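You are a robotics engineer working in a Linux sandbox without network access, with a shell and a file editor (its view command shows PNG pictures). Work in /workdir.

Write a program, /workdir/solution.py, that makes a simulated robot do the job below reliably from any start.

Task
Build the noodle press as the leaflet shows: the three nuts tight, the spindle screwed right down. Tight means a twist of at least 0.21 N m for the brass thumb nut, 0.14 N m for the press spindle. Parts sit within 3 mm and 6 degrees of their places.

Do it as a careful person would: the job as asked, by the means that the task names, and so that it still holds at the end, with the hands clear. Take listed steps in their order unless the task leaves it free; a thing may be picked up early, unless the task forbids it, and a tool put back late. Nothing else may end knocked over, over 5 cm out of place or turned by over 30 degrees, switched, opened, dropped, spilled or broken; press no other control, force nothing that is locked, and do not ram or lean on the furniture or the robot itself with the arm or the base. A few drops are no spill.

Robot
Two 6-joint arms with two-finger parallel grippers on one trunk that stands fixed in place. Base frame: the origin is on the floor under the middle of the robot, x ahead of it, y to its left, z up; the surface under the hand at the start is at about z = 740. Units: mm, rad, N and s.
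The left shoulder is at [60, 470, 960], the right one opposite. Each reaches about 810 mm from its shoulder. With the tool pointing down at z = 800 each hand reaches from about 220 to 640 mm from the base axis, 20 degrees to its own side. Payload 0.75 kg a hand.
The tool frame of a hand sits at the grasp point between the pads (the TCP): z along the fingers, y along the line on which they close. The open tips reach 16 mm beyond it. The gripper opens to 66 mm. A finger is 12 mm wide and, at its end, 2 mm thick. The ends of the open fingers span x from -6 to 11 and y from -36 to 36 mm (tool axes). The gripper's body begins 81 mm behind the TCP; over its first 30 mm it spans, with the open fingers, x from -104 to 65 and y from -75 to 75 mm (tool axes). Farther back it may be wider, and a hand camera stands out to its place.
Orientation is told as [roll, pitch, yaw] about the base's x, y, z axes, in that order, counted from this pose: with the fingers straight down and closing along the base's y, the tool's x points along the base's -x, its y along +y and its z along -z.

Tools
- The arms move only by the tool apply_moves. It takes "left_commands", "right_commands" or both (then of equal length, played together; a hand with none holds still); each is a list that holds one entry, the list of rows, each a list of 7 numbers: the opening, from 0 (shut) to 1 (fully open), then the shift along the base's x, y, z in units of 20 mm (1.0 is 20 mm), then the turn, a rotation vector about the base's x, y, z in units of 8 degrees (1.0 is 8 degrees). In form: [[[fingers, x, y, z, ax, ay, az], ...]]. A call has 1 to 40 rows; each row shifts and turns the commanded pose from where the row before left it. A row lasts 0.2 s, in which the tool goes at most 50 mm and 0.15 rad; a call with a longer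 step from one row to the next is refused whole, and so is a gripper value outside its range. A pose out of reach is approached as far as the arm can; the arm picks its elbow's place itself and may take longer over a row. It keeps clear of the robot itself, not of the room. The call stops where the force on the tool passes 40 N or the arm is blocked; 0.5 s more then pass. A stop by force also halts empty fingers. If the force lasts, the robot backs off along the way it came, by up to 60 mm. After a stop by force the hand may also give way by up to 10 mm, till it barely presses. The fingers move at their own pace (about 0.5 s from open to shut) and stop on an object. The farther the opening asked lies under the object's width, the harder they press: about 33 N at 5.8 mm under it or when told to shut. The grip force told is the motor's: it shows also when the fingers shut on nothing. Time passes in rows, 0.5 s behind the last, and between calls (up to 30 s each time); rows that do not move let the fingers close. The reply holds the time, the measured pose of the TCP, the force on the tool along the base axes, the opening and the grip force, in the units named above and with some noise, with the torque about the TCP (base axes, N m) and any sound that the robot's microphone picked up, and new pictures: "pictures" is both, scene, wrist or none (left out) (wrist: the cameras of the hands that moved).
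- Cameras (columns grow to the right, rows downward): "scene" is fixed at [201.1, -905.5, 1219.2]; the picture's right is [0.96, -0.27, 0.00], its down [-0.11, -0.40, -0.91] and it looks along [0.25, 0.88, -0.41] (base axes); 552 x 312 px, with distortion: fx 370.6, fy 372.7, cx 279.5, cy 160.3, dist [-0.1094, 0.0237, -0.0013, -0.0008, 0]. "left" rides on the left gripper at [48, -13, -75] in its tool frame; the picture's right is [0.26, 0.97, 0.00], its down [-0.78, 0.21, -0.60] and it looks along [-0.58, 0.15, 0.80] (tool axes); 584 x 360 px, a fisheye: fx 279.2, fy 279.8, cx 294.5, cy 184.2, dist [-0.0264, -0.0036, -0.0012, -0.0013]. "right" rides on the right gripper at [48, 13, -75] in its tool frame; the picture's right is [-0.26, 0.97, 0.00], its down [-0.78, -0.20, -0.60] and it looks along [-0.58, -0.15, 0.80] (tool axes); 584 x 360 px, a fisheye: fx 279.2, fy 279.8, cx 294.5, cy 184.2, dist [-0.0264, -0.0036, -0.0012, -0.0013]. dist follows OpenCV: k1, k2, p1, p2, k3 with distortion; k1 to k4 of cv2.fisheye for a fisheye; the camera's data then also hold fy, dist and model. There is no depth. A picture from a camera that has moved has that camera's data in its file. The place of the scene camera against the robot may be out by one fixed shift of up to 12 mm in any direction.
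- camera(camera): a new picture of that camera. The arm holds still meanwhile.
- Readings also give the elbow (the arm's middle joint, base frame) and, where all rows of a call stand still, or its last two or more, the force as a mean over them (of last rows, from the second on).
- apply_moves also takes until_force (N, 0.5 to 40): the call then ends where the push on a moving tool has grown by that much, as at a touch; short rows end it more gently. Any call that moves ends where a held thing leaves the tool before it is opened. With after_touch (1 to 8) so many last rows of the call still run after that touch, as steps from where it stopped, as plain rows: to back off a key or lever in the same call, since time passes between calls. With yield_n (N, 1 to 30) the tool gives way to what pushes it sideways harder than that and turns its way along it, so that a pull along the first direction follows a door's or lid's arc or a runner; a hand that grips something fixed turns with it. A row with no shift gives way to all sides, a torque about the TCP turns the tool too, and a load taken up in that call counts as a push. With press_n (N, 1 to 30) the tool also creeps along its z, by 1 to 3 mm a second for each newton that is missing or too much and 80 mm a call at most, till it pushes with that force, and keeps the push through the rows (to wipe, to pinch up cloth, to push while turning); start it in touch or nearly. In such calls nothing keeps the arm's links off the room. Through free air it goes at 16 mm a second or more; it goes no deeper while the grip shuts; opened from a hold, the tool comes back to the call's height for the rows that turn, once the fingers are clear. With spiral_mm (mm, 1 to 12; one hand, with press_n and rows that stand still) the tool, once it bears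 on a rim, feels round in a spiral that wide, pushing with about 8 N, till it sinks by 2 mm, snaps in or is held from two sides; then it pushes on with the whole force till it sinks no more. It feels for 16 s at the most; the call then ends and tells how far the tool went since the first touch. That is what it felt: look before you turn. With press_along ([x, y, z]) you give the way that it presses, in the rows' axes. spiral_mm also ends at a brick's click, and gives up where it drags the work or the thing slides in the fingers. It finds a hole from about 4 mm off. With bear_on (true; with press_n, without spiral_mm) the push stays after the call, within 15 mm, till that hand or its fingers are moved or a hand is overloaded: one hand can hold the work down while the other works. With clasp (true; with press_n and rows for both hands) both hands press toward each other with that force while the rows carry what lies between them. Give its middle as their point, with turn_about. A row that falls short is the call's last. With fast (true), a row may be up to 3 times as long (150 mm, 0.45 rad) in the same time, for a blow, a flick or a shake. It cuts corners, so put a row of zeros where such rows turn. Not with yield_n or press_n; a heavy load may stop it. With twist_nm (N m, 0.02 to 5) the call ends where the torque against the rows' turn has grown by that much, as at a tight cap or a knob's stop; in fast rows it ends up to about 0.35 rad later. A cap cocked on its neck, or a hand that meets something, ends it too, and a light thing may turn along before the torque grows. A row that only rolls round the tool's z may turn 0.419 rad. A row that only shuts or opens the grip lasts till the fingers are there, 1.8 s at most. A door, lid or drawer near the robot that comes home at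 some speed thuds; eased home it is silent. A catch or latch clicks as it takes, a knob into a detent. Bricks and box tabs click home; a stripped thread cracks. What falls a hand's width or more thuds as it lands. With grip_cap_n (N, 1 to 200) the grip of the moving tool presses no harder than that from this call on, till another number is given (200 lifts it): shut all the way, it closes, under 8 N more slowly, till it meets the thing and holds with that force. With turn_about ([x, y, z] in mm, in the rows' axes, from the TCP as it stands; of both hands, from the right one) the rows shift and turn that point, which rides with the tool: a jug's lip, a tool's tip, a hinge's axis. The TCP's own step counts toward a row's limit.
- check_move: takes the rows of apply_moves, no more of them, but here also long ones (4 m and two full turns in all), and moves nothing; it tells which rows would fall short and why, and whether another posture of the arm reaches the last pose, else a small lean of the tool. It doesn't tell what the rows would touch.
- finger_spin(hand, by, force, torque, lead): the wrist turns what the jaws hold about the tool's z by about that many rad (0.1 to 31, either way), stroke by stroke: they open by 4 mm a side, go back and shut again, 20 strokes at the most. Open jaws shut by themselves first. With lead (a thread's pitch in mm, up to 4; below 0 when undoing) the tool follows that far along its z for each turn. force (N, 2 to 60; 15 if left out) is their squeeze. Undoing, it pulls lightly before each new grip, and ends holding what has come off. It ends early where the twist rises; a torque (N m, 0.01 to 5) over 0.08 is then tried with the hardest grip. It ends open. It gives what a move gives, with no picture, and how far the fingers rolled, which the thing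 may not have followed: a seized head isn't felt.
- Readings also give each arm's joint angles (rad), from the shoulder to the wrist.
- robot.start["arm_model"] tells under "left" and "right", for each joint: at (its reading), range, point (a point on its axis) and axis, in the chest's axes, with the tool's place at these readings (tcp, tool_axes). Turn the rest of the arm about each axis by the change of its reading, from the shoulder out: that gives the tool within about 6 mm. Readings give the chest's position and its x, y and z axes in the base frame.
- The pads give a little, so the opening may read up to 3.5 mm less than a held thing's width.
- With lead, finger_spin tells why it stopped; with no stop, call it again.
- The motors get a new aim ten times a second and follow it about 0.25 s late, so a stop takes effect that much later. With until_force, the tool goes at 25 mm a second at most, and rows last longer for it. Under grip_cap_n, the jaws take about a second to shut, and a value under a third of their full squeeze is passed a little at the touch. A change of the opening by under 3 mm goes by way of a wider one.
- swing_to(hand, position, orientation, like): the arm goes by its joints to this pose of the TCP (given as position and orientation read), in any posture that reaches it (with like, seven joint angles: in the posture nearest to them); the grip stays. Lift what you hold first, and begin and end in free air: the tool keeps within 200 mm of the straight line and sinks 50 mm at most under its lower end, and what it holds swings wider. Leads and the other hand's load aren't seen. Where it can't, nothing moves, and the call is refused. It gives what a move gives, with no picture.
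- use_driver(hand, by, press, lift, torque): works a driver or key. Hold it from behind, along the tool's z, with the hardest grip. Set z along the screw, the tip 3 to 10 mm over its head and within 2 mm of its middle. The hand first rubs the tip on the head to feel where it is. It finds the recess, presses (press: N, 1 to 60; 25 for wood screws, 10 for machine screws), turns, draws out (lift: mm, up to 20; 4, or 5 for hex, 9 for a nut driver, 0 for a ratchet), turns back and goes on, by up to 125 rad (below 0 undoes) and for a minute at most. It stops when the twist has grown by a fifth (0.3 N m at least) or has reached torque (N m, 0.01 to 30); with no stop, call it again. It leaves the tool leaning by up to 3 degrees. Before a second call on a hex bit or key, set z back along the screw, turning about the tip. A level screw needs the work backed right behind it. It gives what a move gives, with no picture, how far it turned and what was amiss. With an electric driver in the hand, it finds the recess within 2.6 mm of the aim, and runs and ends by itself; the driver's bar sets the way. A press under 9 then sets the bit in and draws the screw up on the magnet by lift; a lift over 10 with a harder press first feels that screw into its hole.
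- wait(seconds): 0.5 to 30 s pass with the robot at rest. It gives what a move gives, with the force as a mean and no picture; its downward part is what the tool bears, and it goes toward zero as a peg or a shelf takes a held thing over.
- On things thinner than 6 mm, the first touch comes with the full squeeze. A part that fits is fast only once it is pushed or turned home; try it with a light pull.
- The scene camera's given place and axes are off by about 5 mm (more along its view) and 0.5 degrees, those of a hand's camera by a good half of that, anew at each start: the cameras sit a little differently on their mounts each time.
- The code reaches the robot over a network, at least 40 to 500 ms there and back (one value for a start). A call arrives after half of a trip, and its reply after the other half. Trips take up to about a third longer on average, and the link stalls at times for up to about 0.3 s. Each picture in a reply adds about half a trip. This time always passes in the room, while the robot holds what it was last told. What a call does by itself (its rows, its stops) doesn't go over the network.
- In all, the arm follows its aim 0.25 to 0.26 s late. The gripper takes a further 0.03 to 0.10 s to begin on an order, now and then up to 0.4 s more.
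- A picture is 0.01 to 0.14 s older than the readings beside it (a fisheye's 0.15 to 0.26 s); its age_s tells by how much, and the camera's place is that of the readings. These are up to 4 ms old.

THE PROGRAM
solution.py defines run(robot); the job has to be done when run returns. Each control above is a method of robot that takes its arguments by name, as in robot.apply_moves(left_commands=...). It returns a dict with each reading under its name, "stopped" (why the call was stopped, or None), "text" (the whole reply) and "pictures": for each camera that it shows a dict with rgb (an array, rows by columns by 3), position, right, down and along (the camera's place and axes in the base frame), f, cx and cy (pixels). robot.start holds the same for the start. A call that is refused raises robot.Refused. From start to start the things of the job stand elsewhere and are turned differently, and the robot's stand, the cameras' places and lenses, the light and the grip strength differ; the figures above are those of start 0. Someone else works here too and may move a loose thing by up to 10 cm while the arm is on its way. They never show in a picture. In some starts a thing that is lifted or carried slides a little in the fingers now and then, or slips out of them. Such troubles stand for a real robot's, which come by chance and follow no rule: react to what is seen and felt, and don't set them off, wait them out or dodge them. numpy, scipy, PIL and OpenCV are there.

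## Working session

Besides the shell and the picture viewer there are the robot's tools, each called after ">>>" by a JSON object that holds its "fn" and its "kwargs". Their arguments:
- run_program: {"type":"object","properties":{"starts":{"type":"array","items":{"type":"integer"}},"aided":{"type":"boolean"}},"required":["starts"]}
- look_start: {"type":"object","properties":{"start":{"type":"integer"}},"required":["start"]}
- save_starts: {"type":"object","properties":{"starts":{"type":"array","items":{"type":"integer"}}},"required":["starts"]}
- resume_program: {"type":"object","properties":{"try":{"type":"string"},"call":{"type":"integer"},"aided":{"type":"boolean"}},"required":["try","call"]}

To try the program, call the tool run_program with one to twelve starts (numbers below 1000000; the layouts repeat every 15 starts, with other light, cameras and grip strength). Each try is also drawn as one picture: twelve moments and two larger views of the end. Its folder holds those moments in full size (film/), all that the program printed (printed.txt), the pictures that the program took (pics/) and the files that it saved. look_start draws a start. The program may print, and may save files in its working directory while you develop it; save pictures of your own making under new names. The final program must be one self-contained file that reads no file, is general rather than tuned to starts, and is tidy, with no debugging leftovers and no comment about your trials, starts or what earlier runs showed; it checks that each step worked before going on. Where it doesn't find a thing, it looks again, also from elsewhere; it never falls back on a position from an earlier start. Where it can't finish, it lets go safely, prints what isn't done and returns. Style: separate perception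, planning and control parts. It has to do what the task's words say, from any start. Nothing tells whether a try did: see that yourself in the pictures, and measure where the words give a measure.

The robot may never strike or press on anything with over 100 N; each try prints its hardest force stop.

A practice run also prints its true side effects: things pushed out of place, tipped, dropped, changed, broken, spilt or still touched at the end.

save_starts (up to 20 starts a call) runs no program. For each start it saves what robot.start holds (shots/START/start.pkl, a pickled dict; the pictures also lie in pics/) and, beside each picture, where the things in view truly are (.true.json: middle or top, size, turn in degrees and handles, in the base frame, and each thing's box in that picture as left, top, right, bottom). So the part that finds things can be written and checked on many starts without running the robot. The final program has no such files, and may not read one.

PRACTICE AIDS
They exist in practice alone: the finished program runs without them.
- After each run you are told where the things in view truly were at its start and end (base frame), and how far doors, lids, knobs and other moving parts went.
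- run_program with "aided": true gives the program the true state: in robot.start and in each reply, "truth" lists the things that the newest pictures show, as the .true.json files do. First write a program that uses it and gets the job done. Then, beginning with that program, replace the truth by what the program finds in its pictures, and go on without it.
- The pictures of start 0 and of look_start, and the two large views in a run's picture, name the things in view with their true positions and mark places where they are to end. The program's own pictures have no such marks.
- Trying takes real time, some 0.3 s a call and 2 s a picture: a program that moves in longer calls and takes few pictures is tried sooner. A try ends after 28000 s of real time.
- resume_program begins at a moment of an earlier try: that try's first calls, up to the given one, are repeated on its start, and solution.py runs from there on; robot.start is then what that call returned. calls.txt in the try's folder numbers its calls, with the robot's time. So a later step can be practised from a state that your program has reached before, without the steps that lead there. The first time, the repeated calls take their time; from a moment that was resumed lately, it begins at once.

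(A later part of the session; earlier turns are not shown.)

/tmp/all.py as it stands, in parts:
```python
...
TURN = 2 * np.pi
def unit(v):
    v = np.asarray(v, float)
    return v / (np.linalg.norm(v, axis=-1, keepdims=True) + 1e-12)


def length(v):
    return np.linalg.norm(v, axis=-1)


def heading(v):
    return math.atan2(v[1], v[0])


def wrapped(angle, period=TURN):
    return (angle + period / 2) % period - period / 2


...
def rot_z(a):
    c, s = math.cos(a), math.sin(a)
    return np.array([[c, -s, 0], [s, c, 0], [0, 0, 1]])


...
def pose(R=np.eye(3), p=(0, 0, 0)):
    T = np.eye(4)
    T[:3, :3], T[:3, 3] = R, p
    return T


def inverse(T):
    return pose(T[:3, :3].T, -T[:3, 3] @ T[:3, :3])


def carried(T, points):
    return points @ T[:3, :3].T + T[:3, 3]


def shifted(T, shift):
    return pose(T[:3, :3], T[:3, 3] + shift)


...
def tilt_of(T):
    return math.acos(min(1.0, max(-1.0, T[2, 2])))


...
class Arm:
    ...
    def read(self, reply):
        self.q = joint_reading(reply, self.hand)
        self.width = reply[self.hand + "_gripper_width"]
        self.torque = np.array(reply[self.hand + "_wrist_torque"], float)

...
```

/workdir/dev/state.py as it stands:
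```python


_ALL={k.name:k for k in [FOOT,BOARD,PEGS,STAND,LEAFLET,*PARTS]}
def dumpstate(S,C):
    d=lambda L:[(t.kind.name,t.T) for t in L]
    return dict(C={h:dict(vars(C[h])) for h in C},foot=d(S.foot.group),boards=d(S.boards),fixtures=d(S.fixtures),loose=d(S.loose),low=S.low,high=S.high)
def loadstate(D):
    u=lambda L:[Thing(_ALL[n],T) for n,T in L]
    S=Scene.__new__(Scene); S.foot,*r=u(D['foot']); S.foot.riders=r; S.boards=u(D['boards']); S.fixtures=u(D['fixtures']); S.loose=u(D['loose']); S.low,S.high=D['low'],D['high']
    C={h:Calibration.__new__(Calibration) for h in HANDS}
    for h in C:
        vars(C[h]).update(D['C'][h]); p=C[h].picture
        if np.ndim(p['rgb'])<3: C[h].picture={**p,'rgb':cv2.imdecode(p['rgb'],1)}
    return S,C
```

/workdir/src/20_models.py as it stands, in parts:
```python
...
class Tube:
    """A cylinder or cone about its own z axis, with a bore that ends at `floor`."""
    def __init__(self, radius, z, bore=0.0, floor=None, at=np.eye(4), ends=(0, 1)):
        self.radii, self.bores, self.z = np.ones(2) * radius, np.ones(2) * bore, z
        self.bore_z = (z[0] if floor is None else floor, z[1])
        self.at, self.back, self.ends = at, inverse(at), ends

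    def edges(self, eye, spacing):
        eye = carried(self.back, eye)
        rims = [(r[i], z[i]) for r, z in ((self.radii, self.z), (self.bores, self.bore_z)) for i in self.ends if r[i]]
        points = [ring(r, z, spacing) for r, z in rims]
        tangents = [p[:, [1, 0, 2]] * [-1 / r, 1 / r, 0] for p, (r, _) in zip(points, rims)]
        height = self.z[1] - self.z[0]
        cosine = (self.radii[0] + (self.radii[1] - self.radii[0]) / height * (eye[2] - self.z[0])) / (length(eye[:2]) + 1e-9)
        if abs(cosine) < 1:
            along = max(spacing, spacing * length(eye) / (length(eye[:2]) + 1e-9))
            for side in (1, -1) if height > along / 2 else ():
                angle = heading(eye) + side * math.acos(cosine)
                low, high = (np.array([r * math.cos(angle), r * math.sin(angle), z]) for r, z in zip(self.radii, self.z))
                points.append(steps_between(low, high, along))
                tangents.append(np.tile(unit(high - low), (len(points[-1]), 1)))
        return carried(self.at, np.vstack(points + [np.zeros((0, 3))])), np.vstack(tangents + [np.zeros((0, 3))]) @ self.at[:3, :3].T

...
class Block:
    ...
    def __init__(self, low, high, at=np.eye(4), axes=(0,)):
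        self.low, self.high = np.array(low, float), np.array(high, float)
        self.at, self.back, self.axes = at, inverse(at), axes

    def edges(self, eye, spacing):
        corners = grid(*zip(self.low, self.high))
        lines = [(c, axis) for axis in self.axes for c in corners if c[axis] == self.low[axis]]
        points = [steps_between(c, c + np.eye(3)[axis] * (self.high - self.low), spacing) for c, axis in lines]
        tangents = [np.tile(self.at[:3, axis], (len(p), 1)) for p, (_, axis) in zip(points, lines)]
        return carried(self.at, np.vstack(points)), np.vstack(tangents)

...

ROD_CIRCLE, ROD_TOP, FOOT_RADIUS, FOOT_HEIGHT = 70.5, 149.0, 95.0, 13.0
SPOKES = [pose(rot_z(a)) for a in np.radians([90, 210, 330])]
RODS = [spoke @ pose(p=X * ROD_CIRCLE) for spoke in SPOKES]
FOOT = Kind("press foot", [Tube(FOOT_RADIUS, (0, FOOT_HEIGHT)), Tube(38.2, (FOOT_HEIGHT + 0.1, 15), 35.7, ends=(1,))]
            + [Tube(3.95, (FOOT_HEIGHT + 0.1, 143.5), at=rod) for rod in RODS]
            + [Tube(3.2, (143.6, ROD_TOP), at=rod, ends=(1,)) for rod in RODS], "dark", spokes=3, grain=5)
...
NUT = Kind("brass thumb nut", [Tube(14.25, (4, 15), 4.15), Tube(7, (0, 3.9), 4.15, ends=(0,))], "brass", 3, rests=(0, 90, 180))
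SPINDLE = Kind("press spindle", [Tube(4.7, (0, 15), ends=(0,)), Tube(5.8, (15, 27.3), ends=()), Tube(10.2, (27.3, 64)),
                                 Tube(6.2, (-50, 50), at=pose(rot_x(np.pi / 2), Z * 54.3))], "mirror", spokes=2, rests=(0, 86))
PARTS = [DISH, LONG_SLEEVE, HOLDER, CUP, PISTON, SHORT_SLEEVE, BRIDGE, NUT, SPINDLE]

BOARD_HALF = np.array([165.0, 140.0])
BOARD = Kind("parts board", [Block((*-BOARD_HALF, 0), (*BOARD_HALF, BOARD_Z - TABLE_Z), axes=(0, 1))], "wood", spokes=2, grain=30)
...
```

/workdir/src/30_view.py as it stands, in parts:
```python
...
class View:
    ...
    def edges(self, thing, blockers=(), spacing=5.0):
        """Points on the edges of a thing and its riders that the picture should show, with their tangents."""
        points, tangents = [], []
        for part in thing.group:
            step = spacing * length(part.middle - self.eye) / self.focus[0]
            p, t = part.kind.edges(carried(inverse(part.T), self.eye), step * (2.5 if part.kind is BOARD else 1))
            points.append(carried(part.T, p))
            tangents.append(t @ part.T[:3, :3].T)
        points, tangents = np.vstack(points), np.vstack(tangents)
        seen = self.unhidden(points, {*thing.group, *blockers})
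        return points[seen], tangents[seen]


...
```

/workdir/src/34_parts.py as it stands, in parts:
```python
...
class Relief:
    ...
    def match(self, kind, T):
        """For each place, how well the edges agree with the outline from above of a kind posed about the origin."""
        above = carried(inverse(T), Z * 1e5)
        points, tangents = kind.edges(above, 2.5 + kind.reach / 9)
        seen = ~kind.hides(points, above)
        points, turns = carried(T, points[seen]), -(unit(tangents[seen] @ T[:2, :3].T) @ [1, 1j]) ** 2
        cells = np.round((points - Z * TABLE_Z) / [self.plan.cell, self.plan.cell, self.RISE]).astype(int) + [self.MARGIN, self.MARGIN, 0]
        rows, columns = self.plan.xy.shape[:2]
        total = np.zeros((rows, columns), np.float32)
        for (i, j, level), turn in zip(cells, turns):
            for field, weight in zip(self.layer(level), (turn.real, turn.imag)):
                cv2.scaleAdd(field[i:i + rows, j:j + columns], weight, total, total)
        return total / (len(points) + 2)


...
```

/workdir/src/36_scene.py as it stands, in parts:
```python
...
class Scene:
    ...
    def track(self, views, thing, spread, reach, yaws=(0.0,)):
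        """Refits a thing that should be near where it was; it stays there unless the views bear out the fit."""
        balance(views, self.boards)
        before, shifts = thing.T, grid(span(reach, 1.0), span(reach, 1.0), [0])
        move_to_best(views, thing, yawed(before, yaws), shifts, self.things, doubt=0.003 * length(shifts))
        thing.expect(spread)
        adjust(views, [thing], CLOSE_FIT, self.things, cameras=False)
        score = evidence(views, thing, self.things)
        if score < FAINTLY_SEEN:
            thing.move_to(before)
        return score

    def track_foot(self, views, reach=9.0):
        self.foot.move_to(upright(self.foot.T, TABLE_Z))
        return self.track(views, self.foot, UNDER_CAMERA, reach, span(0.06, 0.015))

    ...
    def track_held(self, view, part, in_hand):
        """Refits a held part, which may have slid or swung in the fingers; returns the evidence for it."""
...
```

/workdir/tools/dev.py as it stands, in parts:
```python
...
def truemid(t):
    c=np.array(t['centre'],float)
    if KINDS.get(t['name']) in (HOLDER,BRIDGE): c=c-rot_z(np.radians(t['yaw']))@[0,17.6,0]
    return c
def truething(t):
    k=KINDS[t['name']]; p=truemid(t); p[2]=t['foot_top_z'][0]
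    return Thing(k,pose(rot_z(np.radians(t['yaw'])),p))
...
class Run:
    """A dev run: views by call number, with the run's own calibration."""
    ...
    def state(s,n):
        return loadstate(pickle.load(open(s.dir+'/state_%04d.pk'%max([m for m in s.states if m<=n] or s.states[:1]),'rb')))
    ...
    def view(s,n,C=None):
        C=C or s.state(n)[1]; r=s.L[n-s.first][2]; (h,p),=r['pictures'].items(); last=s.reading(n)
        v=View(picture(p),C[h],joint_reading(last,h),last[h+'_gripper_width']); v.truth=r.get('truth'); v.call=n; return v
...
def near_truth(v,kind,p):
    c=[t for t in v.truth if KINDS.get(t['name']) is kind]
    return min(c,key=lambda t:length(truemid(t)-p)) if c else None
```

```bash
cd /workdir && cat > tools/ed.py <<'EOF'
def edit(name,*pairs):
    p='/workdir/'+(name if '/' in name else 'src/'+name); s=open(p).read()
    for a,b in pairs:
        if isinstance(a,tuple):
            i=s.index(a[0]); j=s.index(a[1],i+1) if a[1] else len(s); s=s[:i]+b+s[j:]
        else:
            assert s.count(a)==1,(s.count(a),a); s=s.replace(a,b)
    open(p,'w').write(s)
EOF
python - <<'EOF'
exec(open('/workdir/tools/ed.py').read())
edit('20_models.py',
("        self.at, self.back, self.ends = at, inverse(at), ends\n","        self.at, self.back, self.ends = at, inverse(at), ends\n        self.middle = carried(at, Z * np.mean(z))\n"),
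("        self.at, self.back, self.axes = at, inverse(at), axes\n","        self.at, self.back, self.axes = at, inverse(at), axes\n        self.middle = carried(at, (self.low + self.high) / 2)\n"),
('''    def edges(self, eye, spacing):
        points, tangents = zip(*(solid.edges(eye, spacing) for solid in self.solids))
''','''    def edges(self, eye, angle):
        """Points on the edges, about that angle apart as seen from the eye, and their tangents."""
        points, tangents = zip(*(solid.edges(eye, angle * max(60.0, length(solid.middle - eye))) for solid in self.solids))
'''),
("70.5, 149.0, 95.0","70.5, 149.4, 95.0"),
(('            + [Tube(3.95','DISH = Kind'),'''            + [Tube(4, (FOOT_HEIGHT + 0.1, 95), at=rod, ends=(0,)) for rod in RODS]
            + [Tube(4, (95, 147.3), at=rod, ends=()) for rod in RODS]
            + [Tube(3.25, (147.4, ROD_TOP), at=rod, ends=(1,)) for rod in RODS], "dark", spokes=3, grain=5)
'''),
("Tube(7, (0, 3.9), 4.15","Tube(9, (0, 3.9), 4.15"),
("NUT, SPINDLE]\n","NUT, SPINDLE]\nSNUG_PARTS = [LONG_SLEEVE, HOLDER, SHORT_SLEEVE, BRIDGE]\n"),
)
edit('30_view.py',
('''        """Points on the edges of a thing and its riders that the picture should show, with their tangents."""
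        points, tangents = [], []
        for part in thing.group:
            step = spacing * length(part.middle - self.eye) / self.focus[0]
            p, t = part.kind.edges(carried(inverse(part.T), self.eye), step * (2.5 if part.kind is BOARD else 1))
''','''        """Points on the edges of a thing and its snug riders that the picture should show, with their tangents."""
        points, tangents = [], []
        for part in [thing] + [rider for rider in thing.riders if rider.kind in SNUG_PARTS]:
            p, t = part.kind.edges(carried(inverse(part.T), self.eye), spacing / self.focus[0] * (2.5 if part.kind is BOARD else 1))
'''))
edit('34_parts.py',("kind.edges(above, 2.5 + kind.reach / 9)","kind.edges(above, (2.5 + kind.reach / 9) / length(above))"))
edit('36_scene.py',("shifts, self.things, doubt=0.003 * length(shifts))","shifts, self.things, doubt=0.003 * length(shifts) + 0.2 * np.abs(yaws)[:, None])"))
EOF
cat > tools/heldtest.py <<'EOF'
exec(open('/workdir/tools/dev.py').read())
import re
# relative error between a held part and the foot, against the truth
rng=np.random.default_rng(0); res={}
for name in sys.argv[1:]:
    R=Run(name); T=open(R.dir+'/trace.txt').read()
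    calls=[int(m) for m in re.findall(r'(?m)^ *(\d+) +\S+ +seat gap',T)]; done=collections.Counter()
    for n in calls:
        S,C=R.state(n); v=R.view(n,C); ft=near_truth(v,FOOT,np.zeros(3)); key=max(m for m in R.states if m<=n)
        done[key]+=1
        if ft is None or done[key]>6: continue
        m=re.search(r'(?m)^ *%d +\S+ +held \S+ (.*?) \((.*?)\)'%n,T); kind=_ALL[m[1]]; mid=np.array(eval(m[2]))
        t=near_truth(v,kind,mid)
        if t is None or t['tilt']>2: continue
        off=S.foot.middle-truemid(ft); part=truething(t); part.T=shifted(part.T,truemid(t)-part.middle+off+rng.normal(0,1,3))
        if kind.spokes==3: pass
        S.loose=[p for p in S.loose if length(p.middle-part.middle)>100]+[part]
        ih=inverse(v.tool)@part.T; ih[1,3]+=0
        a=S.track_held(v,part,ih); b=S.track_foot([v])
        if b<.22: print('foot lost',name,n); continue
        tf=truething(ft).T; k=min(range(3),key=lambda k:abs(wrapped(heading(S.foot.T[:3,0])-heading(tf[:3,0])+k*TURN/3)))
        F=S.foot.T@pose(rot_z(k*TURN/3)); e=tf[:3,:3]@(carried(inverse(F),part.middle)-carried(inverse(tf),truemid(t)))
        res.setdefault(kind.name,[]).append(np.r_[length(e[:2]),e[2],e@unit(part.middle-v.eye),np.degrees(wrapped(heading(F[:3,0])-heading(tf[:3,0]))),np.degrees(tilt_of(F)),a,b])
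        if length(e[:2])>2: print(name,n,kind.name,e,res[kind.name][-1])
for k,r in res.items(): print(k,len(r),'xy z ray yaw tilt scores: mean',np.mean(r,0),'sd',np.std(r,0))
EOF
export OPENBLAS_NUM_THREADS=1; python tools/heldtest.py 015_start51 015_start54 > /tmp/o1 2>&1 & python tools/heldtest.py 015_start47 015_start55 > /tmp/o2 2>&1; wait; cat /tmp/o1; echo; cat /tmp/o2
```

```text
015_start51 99 catch dish [-0.64  2.53  1.31] [2.61 1.31 0.85 2.75 0.2  0.75 0.62]
015_start51 210 long steel sleeve [-3.41  2.06  3.9 ] [ 3.98  3.9  -5.2   0.97  0.36  0.36  0.76]
015_start51 213 long steel sleeve [-3.83 -1.52  1.54] [ 4.13  1.54 -1.93  0.87  0.34  0.15  0.73]
015_start51 221 long steel sleeve [-4.45  0.5   0.4 ] [ 4.47  0.4  -1.77  1.11  0.36  0.14  0.74]
015_start51 241 long steel sleeve [ 3.24 -1.94 -3.34] [ 3.78 -3.34  4.9   1.19  0.32  0.56  0.66]
015_start51 297 red cup holder [1.18 1.9  3.64] [ 2.24  3.64 -4.17  1.35  0.36  0.46  0.66]
015_start51 421 piston [-0.7   3.52  3.75] [ 3.59  3.75 -5.09  1.08  0.33  0.21  0.65]
015_start51 423 piston [-2.18  3.32  3.57] [ 3.98  3.57 -4.81  0.97  0.3   0.25  0.65]
015_start51 426 piston [-0.88  2.17  1.04] [ 2.34  1.04 -2.08  0.83  0.23  0.34  0.62]
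015_start51 429 piston [-1.78  4.39  3.65] [ 4.73  3.65 -5.43  0.99  0.31  0.42  0.66]
015_start51 435 piston [-3.35  3.71  5.33] [ 5.    5.33 -6.48  1.02  0.36  0.3   0.68]
015_start51 446 short black sleeve [ 3.26 -3.89 -6.6 ] [ 5.08 -6.6   8.23  0.87  0.25  0.4   0.69]
015_start51 450 short black sleeve [ 3.16 -4.69 -6.56] [ 5.66 -6.56  8.46  0.85  0.23  0.44  0.71]
015_start51 462 short black sleeve [-3.56  0.12  4.57] [ 3.56  4.57 -5.29  1.11  0.32  0.2   0.72]
015_start51 486 short black sleeve [-3.1   2.49  3.64] [ 3.97  3.64 -5.3   1.13  0.33  0.43  0.64]
015_start51 538 brass thumb nut [-2.97  3.24  5.21] [ 4.39  5.21 -6.63  1.01  0.3   0.4   0.68]
015_start51 587 brass thumb nut [-0.3  -2.04 -0.36] [ 2.06 -0.36  0.95  1.02  0.13  0.65  0.68]
015_start54 86 catch dish [ 3.13 -1.03  1.66] [ 3.3   1.66 -3.17 -0.79  0.68  0.64  0.78]
015_start54 88 catch dish [ 4.59 -1.86  4.66] [ 4.95  4.66 -6.08 -0.89  0.45  0.64  0.76]
015_start54 100 long steel sleeve [-5.03 -2.93 -1.04] [ 5.82 -1.04  0.98 -0.37  0.22  0.1   0.73]
015_start54 113 long steel sleeve [-6.18 -2.1  -1.71] [ 6.52 -1.71  0.75 -0.41  0.33  0.15  0.73]
015_start54 138 long steel sleeve [-3.27  1.24  2.23] [ 3.5   2.23 -4.04 -1.1   0.54  0.69  0.61]
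015_start54 163 long steel sleeve [  2.67  -5.17 -11.56] [  5.82 -11.56  12.85  -0.67   0.3    0.42   0.58]
catch dish 11 xy z ray yaw tilt scores: mean [ 1.5   0.82 -0.58  0.6   0.58  0.73  0.69] sd [1.46 1.51 2.06 1.02 0.28 0.05 0.06]
long steel sleeve 19 xy z ray yaw tilt scores: mean [ 2.65  0.12 -0.02  0.19  0.27  0.44  0.66] sd [1.94 3.34 3.86 0.8  0.12 0.17 0.06]
red cup holder 2 xy z ray yaw tilt scores: mean [ 1.27  2.37 -2.62  1.2   0.36  0.59  0.68] sd [0.96 1.27 1.55 0.16 0.01 0.14 0.02]
brass cup 12 xy z ray yaw tilt scores: mean [ 0.77 -0.32  0.26  1.07  0.19  0.64  0.45] sd [0.4  1.34 1.43 0.13 0.06 0.04 0.1 ]
piston 5 xy z ray yaw tilt scores: mean [ 3.93  3.47 -4.78  0.98  0.3   0.3   0.65] sd [0.94 1.38 1.46 0.08 0.04 0.07 0.02]
short black sleeve 5 xy z ray yaw tilt scores: mean [ 3.82 -0.78  1.06  1.02  0.3   0.41  0.68] sd [1.67 4.87 6.17 0.13 0.06 0.13 0.04]
blue bridge 3 xy z ray yaw tilt scores: mean [ 0.89  1.26 -1.3   1.11  0.12  0.64  0.67] sd [0.22 0.27 0.23 0.06 0.02 0.01 0.02]
brass thumb nut 9 xy z ray yaw tilt scores: mean [ 1.64  0.89 -0.63  1.06  0.2   0.61  0.67] sd [1.14 1.58 2.17 0.07 0.11 0.08 0.03]

015_start47 50 catch dish [ 2.44 -0.59  1.26] [ 2.51  1.26  1.1  -0.51  0.95  0.66  0.58]
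015_start47 95 long steel sleeve [ 1.71 -2.32 -1.99] [ 2.89 -1.99  3.33 -0.17  0.31  0.56  0.69]
015_start47 100 long steel sleeve [ 0.61 -1.94 -2.11] [ 2.03 -2.11  2.67 -0.15  0.34  0.49  0.7 ]
015_start47 137 long steel sleeve [ 0.87  2.28 -1.29] [ 2.44 -1.29  2.47  0.17  0.1   0.46  0.6 ]
015_start47 140 long steel sleeve [-2.43  0.65  2.55] [ 2.52  2.55 -2.71 -0.15  0.23  0.23  0.6 ]
015_start47 148 long steel sleeve [ 2.18  3.51 -1.83] [ 4.14 -1.83  4.15 -0.36  0.26  0.47  0.63]
015_start47 258 piston [-4.34  2.54  5.37] [ 5.03  5.37 -7.24 -0.25  0.24  0.25  0.59]
015_start47 266 piston [-2.86  0.41  5.28] [ 2.89  5.28 -5.95 -0.22  0.16  0.6   0.65]
015_start55 184 catch dish [-2.12  1.52  0.51] [2.61 0.51 1.28 2.21 0.48 0.72 0.47]
015_start55 439 catch dish [-2.38  1.27  0.92] [2.7  0.92 0.6  3.23 0.59 0.64 0.57]
015_start55 441 catch dish [-1.71  1.14  0.82] [2.05 0.82 0.52 2.51 0.11 0.63 0.57]
015_start55 511 long steel sleeve [-4.39  3.63  2.98] [ 5.7   2.98 -5.85  0.65  0.4   0.34  0.69]
015_start55 544 long steel sleeve [ 7.84 -6.47 -6.56] [10.17 -6.56 11.17  0.55  0.38  0.32  0.65]
015_start55 678 long steel sleeve [ 3.2  -6.22  3.62] [ 6.99  3.62 -7.54  0.44  0.26  0.26  0.58]
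015_start55 693 red cup holder [ 2.1  -5.71 -5.7 ] [ 6.09 -5.7   7.63  0.49  0.15  0.42  0.53]
catch dish 30 xy z ray yaw tilt scores: mean [ 1.23  0.83 -0.03  0.76  0.4   0.65  0.6 ] sd [0.65 0.49 0.72 0.91 0.17 0.04 0.08]
long steel sleeve 28 xy z ray yaw tilt scores: mean [ 2.06  0.7  -0.35  0.3   0.29  0.49  0.66] sd [2.18 1.94 3.18 0.38 0.08 0.1  0.05]
red cup holder 7 xy z ray yaw tilt scores: mean [1.36 0.23 0.15 0.24 0.41 0.72 0.6 ] sd [1.94 2.45 3.07 0.14 0.11 0.12 0.03]
brass cup 4 xy z ray yaw tilt scores: mean [ 0.73  0.32 -0.13 -0.16  0.17  0.69  0.66] sd [0.26 0.81 0.71 0.04 0.03 0.02 0.02]
piston 6 xy z ray yaw tilt scores: mean [ 1.91  3.91 -4.37 -0.15  0.15  0.54  0.66] sd [1.63 2.11 2.45 0.07 0.05 0.14 0.06]
short black sleeve 5 xy z ray yaw tilt scores: mean [ 1.34  1.17 -1.09 -0.19  0.33  0.59  0.68] sd [0.12 0.24 0.72 0.05 0.13 0.02 0.03]
```

```bash
cd /workdir; ls; wc -l src/*; cat src/00_head.py src/10_geometry.py src/20_models.py
```

```text
dev
pics
runs
shots
solution.py
src
start0
tools
view
    19 src/00_head.py
   215 src/10_geometry.py
   202 src/20_models.py
   225 src/30_view.py
    24 src/31_sweep.py
   141 src/32_ground.py
   159 src/34_parts.py
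   144 src/36_scene.py
   397 src/40_planning.py
    87 src/42_drag.py
   168 src/50_control.py
   395 src/60_job.py
  2176 total
"""Builds the noodle press: perception, planning and control, then the job itself."""

import collections
import functools
import itertools
import math

import cv2
import numpy as np
from scipy.spatial import ConvexHull, cKDTree
from scipy.spatial.transform import Rotation

cv2.setNumThreads(1)


class Setback(Exception):
    """A step did not work out; the job looks again and tries anew."""


# ======================================================================================
# Geometry: poses are 4 x 4 matrices, twists are (rotation vector, shift); mm and rad
# ======================================================================================

X, Y, Z = np.eye(3)
TURN = 2 * np.pi


def unit(v):
    v = np.asarray(v, float)
    return v / (np.linalg.norm(v, axis=-1, keepdims=True) + 1e-12)


def length(v):
    return np.linalg.norm(v, axis=-1)


def heading(v):
    return math.atan2(v[1], v[0])


def wrapped(angle, period=TURN):
    return (angle + period / 2) % period - period / 2


def rot_x(a):
    c, s = math.cos(a), math.sin(a)
    return np.array([[1, 0, 0], [0, c, -s], [0, s, c]])


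def rot_y(a):
    c, s = math.cos(a), math.sin(a)
    return np.array([[c, 0, s], [0, 1, 0], [-s, 0, c]])


def rot_z(a):
    c, s = math.cos(a), math.sin(a)
    return np.array([[c, -s, 0], [s, c, 0], [0, 0, 1]])


def rotation(vector):
    return cv2.Rodrigues(np.array(vector, float))[0]


def rotation_vector(R):
    return Rotation.from_matrix(R).as_rotvec()


def swing(a, b):
    """The shortest rotation that takes direction a to direction b."""
    axis = np.cross(a, b)
    angle = math.atan2(length(axis), np.dot(a, b))
    return rotation(angle * unit(axis if length(axis) > 1e-9 else np.cross(a, [0.6, 0.8, 0.1])))


def pose(R=np.eye(3), p=(0, 0, 0)):
    T = np.eye(4)
    T[:3, :3], T[:3, 3] = R, p
    return T


def inverse(T):
    return pose(T[:3, :3].T, -T[:3, 3] @ T[:3, :3])


def carried(T, points):
    return points @ T[:3, :3].T + T[:3, 3]


def shifted(T, shift):
    return pose(T[:3, :3], T[:3, 3] + shift)


def nudged(T, twist):
    """T turned about its own origin and shifted, both along the outer axes."""
    return pose(rotation(twist[:3]) @ T[:3, :3], T[:3, 3] + twist[3:])


def twist_between(A, B):
    """The twist for which nudged(A, twist) is B."""
    return np.r_[rotation_vector(B[:3, :3] @ A[:3, :3].T), B[:3, 3] - A[:3, 3]]


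def tilt_of(T):
    return math.acos(min(1.0, max(-1.0, T[2, 2])))


def circle(count, phase=0.5):
    a = (np.arange(count) + phase) * TURN / count
    return np.stack([np.cos(a), np.sin(a), 0 * a], 1)


def grid(*axes):
    return np.stack(np.meshgrid(*axes, indexing="ij"), -1).reshape(-1, len(axes)).astype(float)


def span(reach, step):
    """Steps to either side of zero."""
    count = int(reach / step + 1e-6)
    return np.arange(-count, count + 1) * step


# ======================================================================================
# The robot: arm kinematics and the shape of a hand
# ======================================================================================

HANDS = ("left", "right")
SIDE = {"left": 1, "right": -1}
SHOULDER = {hand: np.array([60.0, 470.0 * SIDE[hand], 960.0]) for hand in HANDS}
UPPER_ARM, ELBOW_BEND = math.hypot(300, 60), math.atan2(60, 300)
FOREARM, HAND_LENGTH = 300.0, 199.7
WORKING_RANGE = np.array([[-2.0, -1.6, 0.56, -2.8, 0.28, -2.8], [2.0, 1.18, 2.9, 2.8, 2.0, 2.8]])
ROLL_LIMIT = 2.9
TOOL_DOWN = np.diag([-1.0, 1.0, -1.0])
FULL_OPENING = 66.0


def forward(hand, q):
    """Elbow, wrist and tool pose at the joint angles q."""
    s = -SIDE[hand]
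    waist = rot_z(s * q[0])
    elbow = SHOULDER[hand] + waist @ rot_y(q[1] + ELBOW_BEND)[:, 2] * UPPER_ARM
    fore = waist @ rot_y(q[1] + q[2])
    wrist = elbow + fore[:, 2] * FOREARM
    R = fore @ rot_z(s * q[3]) @ rot_y(q[4]) @ rot_z(s * q[5])
    return elbow, wrist, pose(R, wrist + R[:, 2] * HAND_LENGTH)


def backward(hand, T):
    """Joint angles for a tool pose with the elbow up, or None if it lies out of reach."""
    s = -SIDE[hand]
    w = T[:3, 3] - T[:3, 2] * HAND_LENGTH - SHOULDER[hand]
    d = math.sqrt(w @ w)
    if not 50 < d < UPPER_ARM + FOREARM - 0.01:
        return None
    q0, slope = heading(w), math.atan2(math.hypot(w[0], w[1]), w[2])
    q1 = slope - math.acos((UPPER_ARM ** 2 + d * d - FOREARM ** 2) / (2 * UPPER_ARM * d)) - ELBOW_BEND
    q2 = slope + math.acos((FOREARM ** 2 + d * d - UPPER_ARM ** 2) / (2 * FOREARM * d)) - q1
    M = (rot_z(q0) @ rot_y(q1 + q2)).T @ T[:3, :3]
    return np.array([s * q0, q1, q2, s * heading(M[:, 2]), tilt_of(M), s * math.atan2(M[2, 1], -M[2, 0])])


def outward(hand, p, lean=0.0, roll=0.0):
    """Tool pose at p with the fingers leaning away from the shoulder."""
    return pose(rot_z(heading(p - SHOULDER[hand])) @ rot_y(np.pi - lean) @ rot_z(roll), p)


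def pose_reading(reply, hand):
    R = Rotation.from_euler("xyz", reply[hand + "_orientation"]).as_matrix() @ TOOL_DOWN
    return pose(R, reply[hand + "_position"])


def sharpened(hand, q, tool):
    """Coarsely read joint angles, sharpened by the finer reading of the tool's pose."""
    weight = np.repeat([1 / 0.001, 1 / 0.2], 3)
    here = forward(hand, q)[2]
    J = np.stack([twist_between(here, forward(hand, q + d)[2]) for d in np.eye(6) * 1e-4], 1) * weight[:, None] / 1e-4
    return q + np.linalg.solve(J.T @ J + np.eye(6) / 0.003 ** 2, J.T @ (twist_between(here, tool) * weight))


def joint_reading(reply, hand):
    return sharpened(hand, np.delete(np.array(reply[hand + "_joint angles"], float), 2), pose_reading(reply, hand))


def camera_pose(picture):
    u, _, vt = np.linalg.svd(np.array([picture["right"], picture["down"], picture["along"]], float).T)
    return pose(u @ vt, picture["position"])


class Calibration:
    """What lies between an arm's readings and the true places of its tool and camera.

    The values are six joint offsets, a shift of the shoulder and a twist of the camera on its mount.
    """

    def __init__(self, hand, start):
        self.hand, self.picture = hand, start["pictures"][hand]
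        self.values, self.expected = np.zeros(15), np.zeros(15)
        self.spread = np.r_[np.radians([1.2, 0.4, 0.4, 3, 2.2, 3]), 7, 5, 4, np.radians([0.3] * 3), 2.5, 2.5, 2.5]
        self.told_mount = inverse(pose_reading(start, hand)) @ camera_pose(self.picture)

    def tool(self, q, values=None):
        values = self.values if values is None else values
        return shifted(forward(self.hand, q + values[:6])[2], values[6:9])

    def joints(self, T):
        q = backward(self.hand, shifted(T, -self.values[6:9]))
        return None if q is None else q - self.values[:6]

    def mount(self, values=None):
        return nudged(self.told_mount, (self.values if values is None else values)[9:])

    def camera_slopes(self, q):
        """How the camera's pose changes with each of the values."""
        here = self.tool(q) @ self.mount()
        moved = [self.values + step for step in np.diag(self.spread * 0.01)]
        return np.stack([twist_between(here, self.tool(q, v) @ self.mount(v)) for v in moved], 1) / (self.spread * 0.01)


FINGER_TIP = 16.0
FINGER_CORNERS = {"toe": (8.33, 0.43, 16.38), "heel": (-1.37, -0.1, 14.44), "back": (-27.66, 7.23, -58), "knee": (19.83, 27.61, -43)}
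FINGER_EDGES = [("toe", "heel", 0.25, 0.75, 3), ("heel", "back", 0.04, 0.75, 24), ("toe", "knee", 0.06, 0.6, 20)]
FINGER_PIECES = [
    np.array([*FINGER_CORNERS.values(), (19.8, 5.5, -43), (-26, 30, -58), (23, 5.5, -58), (23, 30, -58)]),
    np.array([(19 + 8.5 * c, t, -49 + 8.5 * s) for c, s, _ in circle(8) for t in (5.5, 29)]),
    grid([-30, 23], [8, 35], [-85, -58]),
]
HAND_PIECES = [grid(*sides) for sides in (
    ([-38, 28], [-80, 80], [-105, -73]), ([35, 62], [-24, 24], [-98, -74]), ([-118, -75], [-26, 26], [-145, -98]),
    ([-75, -40], [-15, 15], [-140, -118]), ([-40, 20], [-35, 35], [-170, -100]), ([-45, 45], [-45, 45], [-245, -170]))]


def on_fingers(points, width):
    """Points given as (x, distance from the pad, z) on either finger, in the tool's frame."""
    return [(points + [0, width / 2, 0]) * [1, side, 1] for side in (1, -1)]


# ======================================================================================
# The things of the job: their shapes, and where they are
# ======================================================================================

TABLE_Z, BOARD_Z = 740.0, 750.0
INSET, OUTSET = 0.2, 0.05
OUTWARDS = np.vstack([circle(12) + 2 * Z, circle(12) - 2 * Z])


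def cone_span(start, way, radii, z, near, far):
    """The stretch of each ray, within near and far, that lies inside a cone about the z axis."""
    flare = (radii[1] - radii[0]) / (z[1] - z[0])
    radius, growth = radii[0] + flare * (start[:, 2] - z[0]), flare * way[:, 2]
    a = way[:, 0] ** 2 + way[:, 1] ** 2 - growth ** 2 + 1e-12
    b = start[:, 0] * way[:, 0] + start[:, 1] * way[:, 1] - radius * growth
    square = b * b - a * (start[:, 0] ** 2 + start[:, 1] ** 2 - radius ** 2)
    root = np.sqrt(np.maximum(square, 0))
    first, second = (-b - root) / a, (-b + root) / a
    enter = np.where((a > 0) | (growth > 0), first, -np.inf)
    leave = np.where((a > 0) | (growth <= 0), second, np.inf)
    return np.maximum(enter, near), np.where(square < 0, -np.inf, np.minimum(leave, far))


def steps_between(a, b, spacing, least=1):
    count = max(least, int(round(float(length(np.atleast_1d(np.subtract(b, a)))) / spacing)))
    return a + np.multiply.outer((np.arange(count) + 0.5) / count, np.subtract(b, a))


def ring(radius, z, spacing):
    return circle(max(8, int(TURN * radius / spacing))) * radius + [0, 0, z]


class Tube:
    """A cylinder or cone about its own z axis, with a bore that ends at `floor`."""

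    def __init__(self, radius, z, bore=0.0, floor=None, at=np.eye(4), ends=(0, 1)):
        self.radii, self.bores, self.z = np.ones(2) * radius, np.ones(2) * bore, z
        self.bore_z = (z[0] if floor is None else floor, z[1])
        self.at, self.back, self.ends = at, inverse(at), ends
        self.middle = carried(at, Z * np.mean(z))

    def edges(self, eye, spacing):
        eye = carried(self.back, eye)
        rims = [(r[i], z[i]) for r, z in ((self.radii, self.z), (self.bores, self.bore_z)) for i in self.ends if r[i]]
        points = [ring(r, z, spacing) for r, z in rims]
        tangents = [p[:, [1, 0, 2]] * [-1 / r, 1 / r, 0] for p, (r, _) in zip(points, rims)]
        height = self.z[1] - self.z[0]
        cosine = (self.radii[0] + (self.radii[1] - self.radii[0]) / height * (eye[2] - self.z[0])) / (length(eye[:2]) + 1e-9)
        if abs(cosine) < 1:
            along = max(spacing, spacing * length(eye) / (length(eye[:2]) + 1e-9))
            for side in (1, -1) if height > along / 2 else ():
                angle = heading(eye) + side * math.acos(cosine)
                low, high = (np.array([r * math.cos(angle), r * math.sin(angle), z]) for r, z in zip(self.radii, self.z))
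                points.append(steps_between(low, high, along))
                tangents.append(np.tile(unit(high - low), (len(points[-1]), 1)))
        return carried(self.at, np.vstack(points + [np.zeros((0, 3))])), np.vstack(tangents + [np.zeros((0, 3))]) @ self.at[:3, :3].T

    def hides(self, points, eye):
        start = carried(self.back, points)
        way = carried(self.back, eye) - start
        low, high = ((z - start[:, 2]) / (way[:, 2] + 1e-12) for z in (self.z[0] - OUTSET, self.z[1] + OUTSET))
        near, far = np.maximum(np.minimum(low, high), 0), np.minimum(np.maximum(low, high), 1)
        near, far = cone_span(start, way, self.radii - INSET, self.z, near, far)
        if not self.bores[1]:
            return far > near
        enter, leave = cone_span(start, way, self.bores + INSET, self.bore_z, near, far)
        lowest = start[:, 2] + np.minimum(near * way[:, 2], far * way[:, 2])
        floored = lowest < self.bore_z[0] - INSET if self.bore_z[0] > self.z[0] else False
        return (far > near) & ((enter > near) | (leave < far) | floored)

    def skin(self, spacing):
        walls = [(self.radii, self.z)] + [(self.bores, self.bore_z)] * int(self.bores[1] > 10)
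        rings = [rz for r, z in walls for rz in np.linspace((r[0], z[0]), (r[1], z[1]), 2 + int((z[1] - z[0]) / spacing))]
        faces = [(self.bores[0] * (self.bore_z[0] == self.z[0]), self.radii[0], self.z[0] - 0.1), (self.bores[1], self.radii[1], self.z[1] + 0.1)]
        rings += [(r, z) for inner, outer, z in faces for r in steps_between(inner, outer, spacing)]
        return carried(self.at, np.vstack([ring(r, z, spacing) for r, z in rings]))


class Block:
    """A box; its edges count only along the given axes."""

    def __init__(self, low, high, at=np.eye(4), axes=(0,)):
        self.low, self.high = np.array(low, float), np.array(high, float)
        self.at, self.back, self.axes = at, inverse(at), axes
        self.middle = carried(at, (self.low + self.high) / 2)

    def edges(self, eye, spacing):
        corners = grid(*zip(self.low, self.high))
        lines = [(c, axis) for axis in self.axes for c in corners if c[axis] == self.low[axis]]
        points = [steps_between(c, c + np.eye(3)[axis] * (self.high - self.low), spacing) for c, axis in lines]
        tangents = [np.tile(self.at[:3, axis], (len(p), 1)) for p, (_, axis) in zip(points, lines)]
        return carried(self.at, np.vstack(points)), np.vstack(tangents)

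    def hides(self, points, eye):
        start = carried(self.back, points)
        way = carried(self.back, eye) - start + 1e-12
        margin = np.array([INSET, INSET, -OUTSET])
        a, b = (self.low + margin - start) / way, (self.high - margin - start) / way
        return np.minimum(np.maximum(a, b).min(1), 1) > np.maximum(np.minimum(a, b).max(1), 0)

    def skin(self, spacing):
        low, high = self.low - 0.1 * Z, self.high + 0.1 * Z
        points = grid(*(np.linspace(a, b, 2 + int((b - a) / spacing)) for a, b in zip(low, high)))
        return carried(self.at, points[((points == low) | (points == high)).any(1)])


class Kind:
    """A sort of thing: its solids about the middle of its underside, and its symmetry.

    `spokes` tells how often it repeats about its axis (0: it is round), `either_way` that both ends are alike,
    and `rests` at which tilts (degrees) it can lie on a table.
    """

    def __init__(self, name, solids, colour, count=1, spokes=0, either_way=False, rests=(0,), grain=3.5):
        self.name, self.solids, self.colour, self.count, self.rests = name, solids, colour, count, rests
        self.spokes, self.either_way = spokes, either_way
        skins = [solid.skin(grain) for solid in solids]
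        self.skin, self.pieces = np.vstack(skins), [skin[np.unique((skin @ OUTWARDS.T).argmax(0))] for skin in skins]
        self.hull = self.skin[ConvexHull(self.skin).vertices]
        self.height, self.radius = self.skin[:, 2].max() - 0.1, length(self.skin[:, :2]).max()
        self.middle = Z * self.height / 2
        self.reach = length(self.skin - self.middle).max()

    def edges(self, eye, angle):
        """Points on the edges, about that angle apart as seen from the eye, and their tangents."""
        points, tangents = zip(*(solid.edges(eye, angle * max(60.0, length(solid.middle - eye))) for solid in self.solids))
        return np.vstack(points), np.vstack(tangents)

    def hides(self, points, eye):
        return np.any([solid.hides(points, eye) for solid in self.solids], 0)


ROD_CIRCLE, ROD_TOP, FOOT_RADIUS, FOOT_HEIGHT = 70.5, 149.4, 95.0, 13.0
SPOKES = [pose(rot_z(a)) for a in np.radians([90, 210, 330])]
RODS = [spoke @ pose(p=X * ROD_CIRCLE) for spoke in SPOKES]

FOOT = Kind("press foot", [Tube(FOOT_RADIUS, (0, FOOT_HEIGHT)), Tube(38.2, (FOOT_HEIGHT + 0.1, 15), 35.7, ends=(1,))]
            + [Tube(4, (FOOT_HEIGHT + 0.1, 95), at=rod, ends=(0,)) for rod in RODS]
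            + [Tube(4, (95, 147.3), at=rod, ends=()) for rod in RODS]
            + [Tube(3.25, (147.4, ROD_TOP), at=rod, ends=(1,)) for rod in RODS], "dark", spokes=3, grain=5)
DISH = Kind("catch dish", [Tube((33.9, 44.9), (0, 23), (32.9, 42.3), floor=2.4)], "mirror", rests=(0, 180))
LONG_SLEEVE = Kind("long steel sleeve", [Tube(9.05, (0, 60), 4.6)], "mirror", 3, either_way=True, rests=(0, 90))
HOLDER = Kind("red cup holder", [Tube(39.2, (0, 8), 29.7)] + [Tube(13, (0, 8), 4.7, at=rod) for rod in RODS]
              + [Block((36, -8.8, 0), (63, 8.8, 8), spoke) for spoke in SPOKES], "red", spokes=3, either_way=True)
CUP = Kind("brass cup", [Tube(27.7, (0, 50), 25.4, floor=3), Tube(33.3, (28, 32), 27.65)], "brass", rests=(0, 79, 107, 180))
PISTON = Kind("piston", [Tube(24.55, (0, 12)), Tube(8, (12.1, 62))], "mirror", rests=(0, 108))
SHORT_SLEEVE = Kind("short black sleeve", [Tube(9.05, (0, 45), 4.6)], "dark", 3, either_way=True, rests=(0, 90))
BRIDGE = Kind("blue bridge", [Tube(15.15, (0, 24), 6.3)] + [Tube(13.1, (0, 9), 4.5, at=rod) for rod in RODS]
              + [Block((11, -8.9, 0), (63, 8.9, 9), spoke) for spoke in SPOKES], "blue", spokes=3, rests=(0, 180))
NUT = Kind("brass thumb nut", [Tube(14.25, (4, 15), 4.15), Tube(9, (0, 3.9), 4.15, ends=(0,))], "brass", 3, rests=(0, 90, 180))
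SPINDLE = Kind("press spindle", [Tube(4.7, (0, 15), ends=(0,)), Tube(5.8, (15, 27.3), ends=()), Tube(10.2, (27.3, 64)),
                                 Tube(6.2, (-50, 50), at=pose(rot_x(np.pi / 2), Z * 54.3))], "mirror", spokes=2, rests=(0, 86))
PARTS = [DISH, LONG_SLEEVE, HOLDER, CUP, PISTON, SHORT_SLEEVE, BRIDGE, NUT, SPINDLE]
SNUG_PARTS = [LONG_SLEEVE, HOLDER, SHORT_SLEEVE, BRIDGE]

BOARD_HALF = np.array([165.0, 140.0])
BOARD = Kind("parts board", [Block((*-BOARD_HALF, 0), (*BOARD_HALF, BOARD_Z - TABLE_Z), axes=(0, 1))], "wood", spokes=2, grain=30)
PEGS = Kind("pegs", [Tube(3, (10, 22), at=pose(p=p)) for p in grid([-55, -120], [-20, 40, 100], [0])], "wood")
STAND = Kind("spindle stand", [Tube(12, (10, 32), 5.5, at=pose(p=(85, 95, 0)))], "wood")
LEAFLET = Kind("leaflet", [Block((0, -210, -1), (297, 210, 0), pose(rot_y(-1.085)), axes=(0, 1))], "paper", grain=12)
LEAFLET.pieces = [np.vstack([LEAFLET.skin[::7], grid([0, 140], np.linspace(-210, 210, 9), [0])])]
ROBOT_STAND = Kind("robot's stand", [Block((120, -560, 790), (165, 560, 840))]
                   + [Tube(90, (840, 930), at=pose(p=SHOULDER[hand] * [1, 1, 0])) for hand in HANDS], "dark", grain=15)

FLAT = np.array([1e-4, 1e-4, 0.05, 2.0, 2.0, 0.05])


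class Thing:
    """One thing, with its pose. Riders are the parts that have been mounted on it."""

    def __init__(self, kind, T, spread=FLAT):
        self.kind, self.T, self.riders = kind, T, []
        self.expect(spread)

    def expect(self, spread, frame=None):
        """Takes the pose as right within the spread, a twist about the frame's origin in the frame's axes."""
        frame = pose(p=self.T[:3, 3]) if frame is None else frame
        lever = np.block([[np.eye(3), np.zeros((3, 3))], [np.cross(np.eye(3), frame[:3, 3] - self.T[:3, 3]).T, np.eye(3)]])
        self.expected, self.firmness = self.T, np.kron(np.eye(2), frame[:3, :3].T) @ lever / np.array(spread)[:, None]

    def move_to(self, T):
        for rider in self.riders:
            rider.T = T @ inverse(self.T) @ rider.T
        self.T = T

    @property
    def group(self):
        return [self] + self.riders

    @property
    def middle(self):
        return carried(self.T, self.kind.middle)

    @property
    def skin(self):
        return carried(self.T, self.kind.skin)

    def hides(self, points, eye):
        back = inverse(self.T)
        return self.kind.hides(carried(back, points), carried(back, eye))
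```

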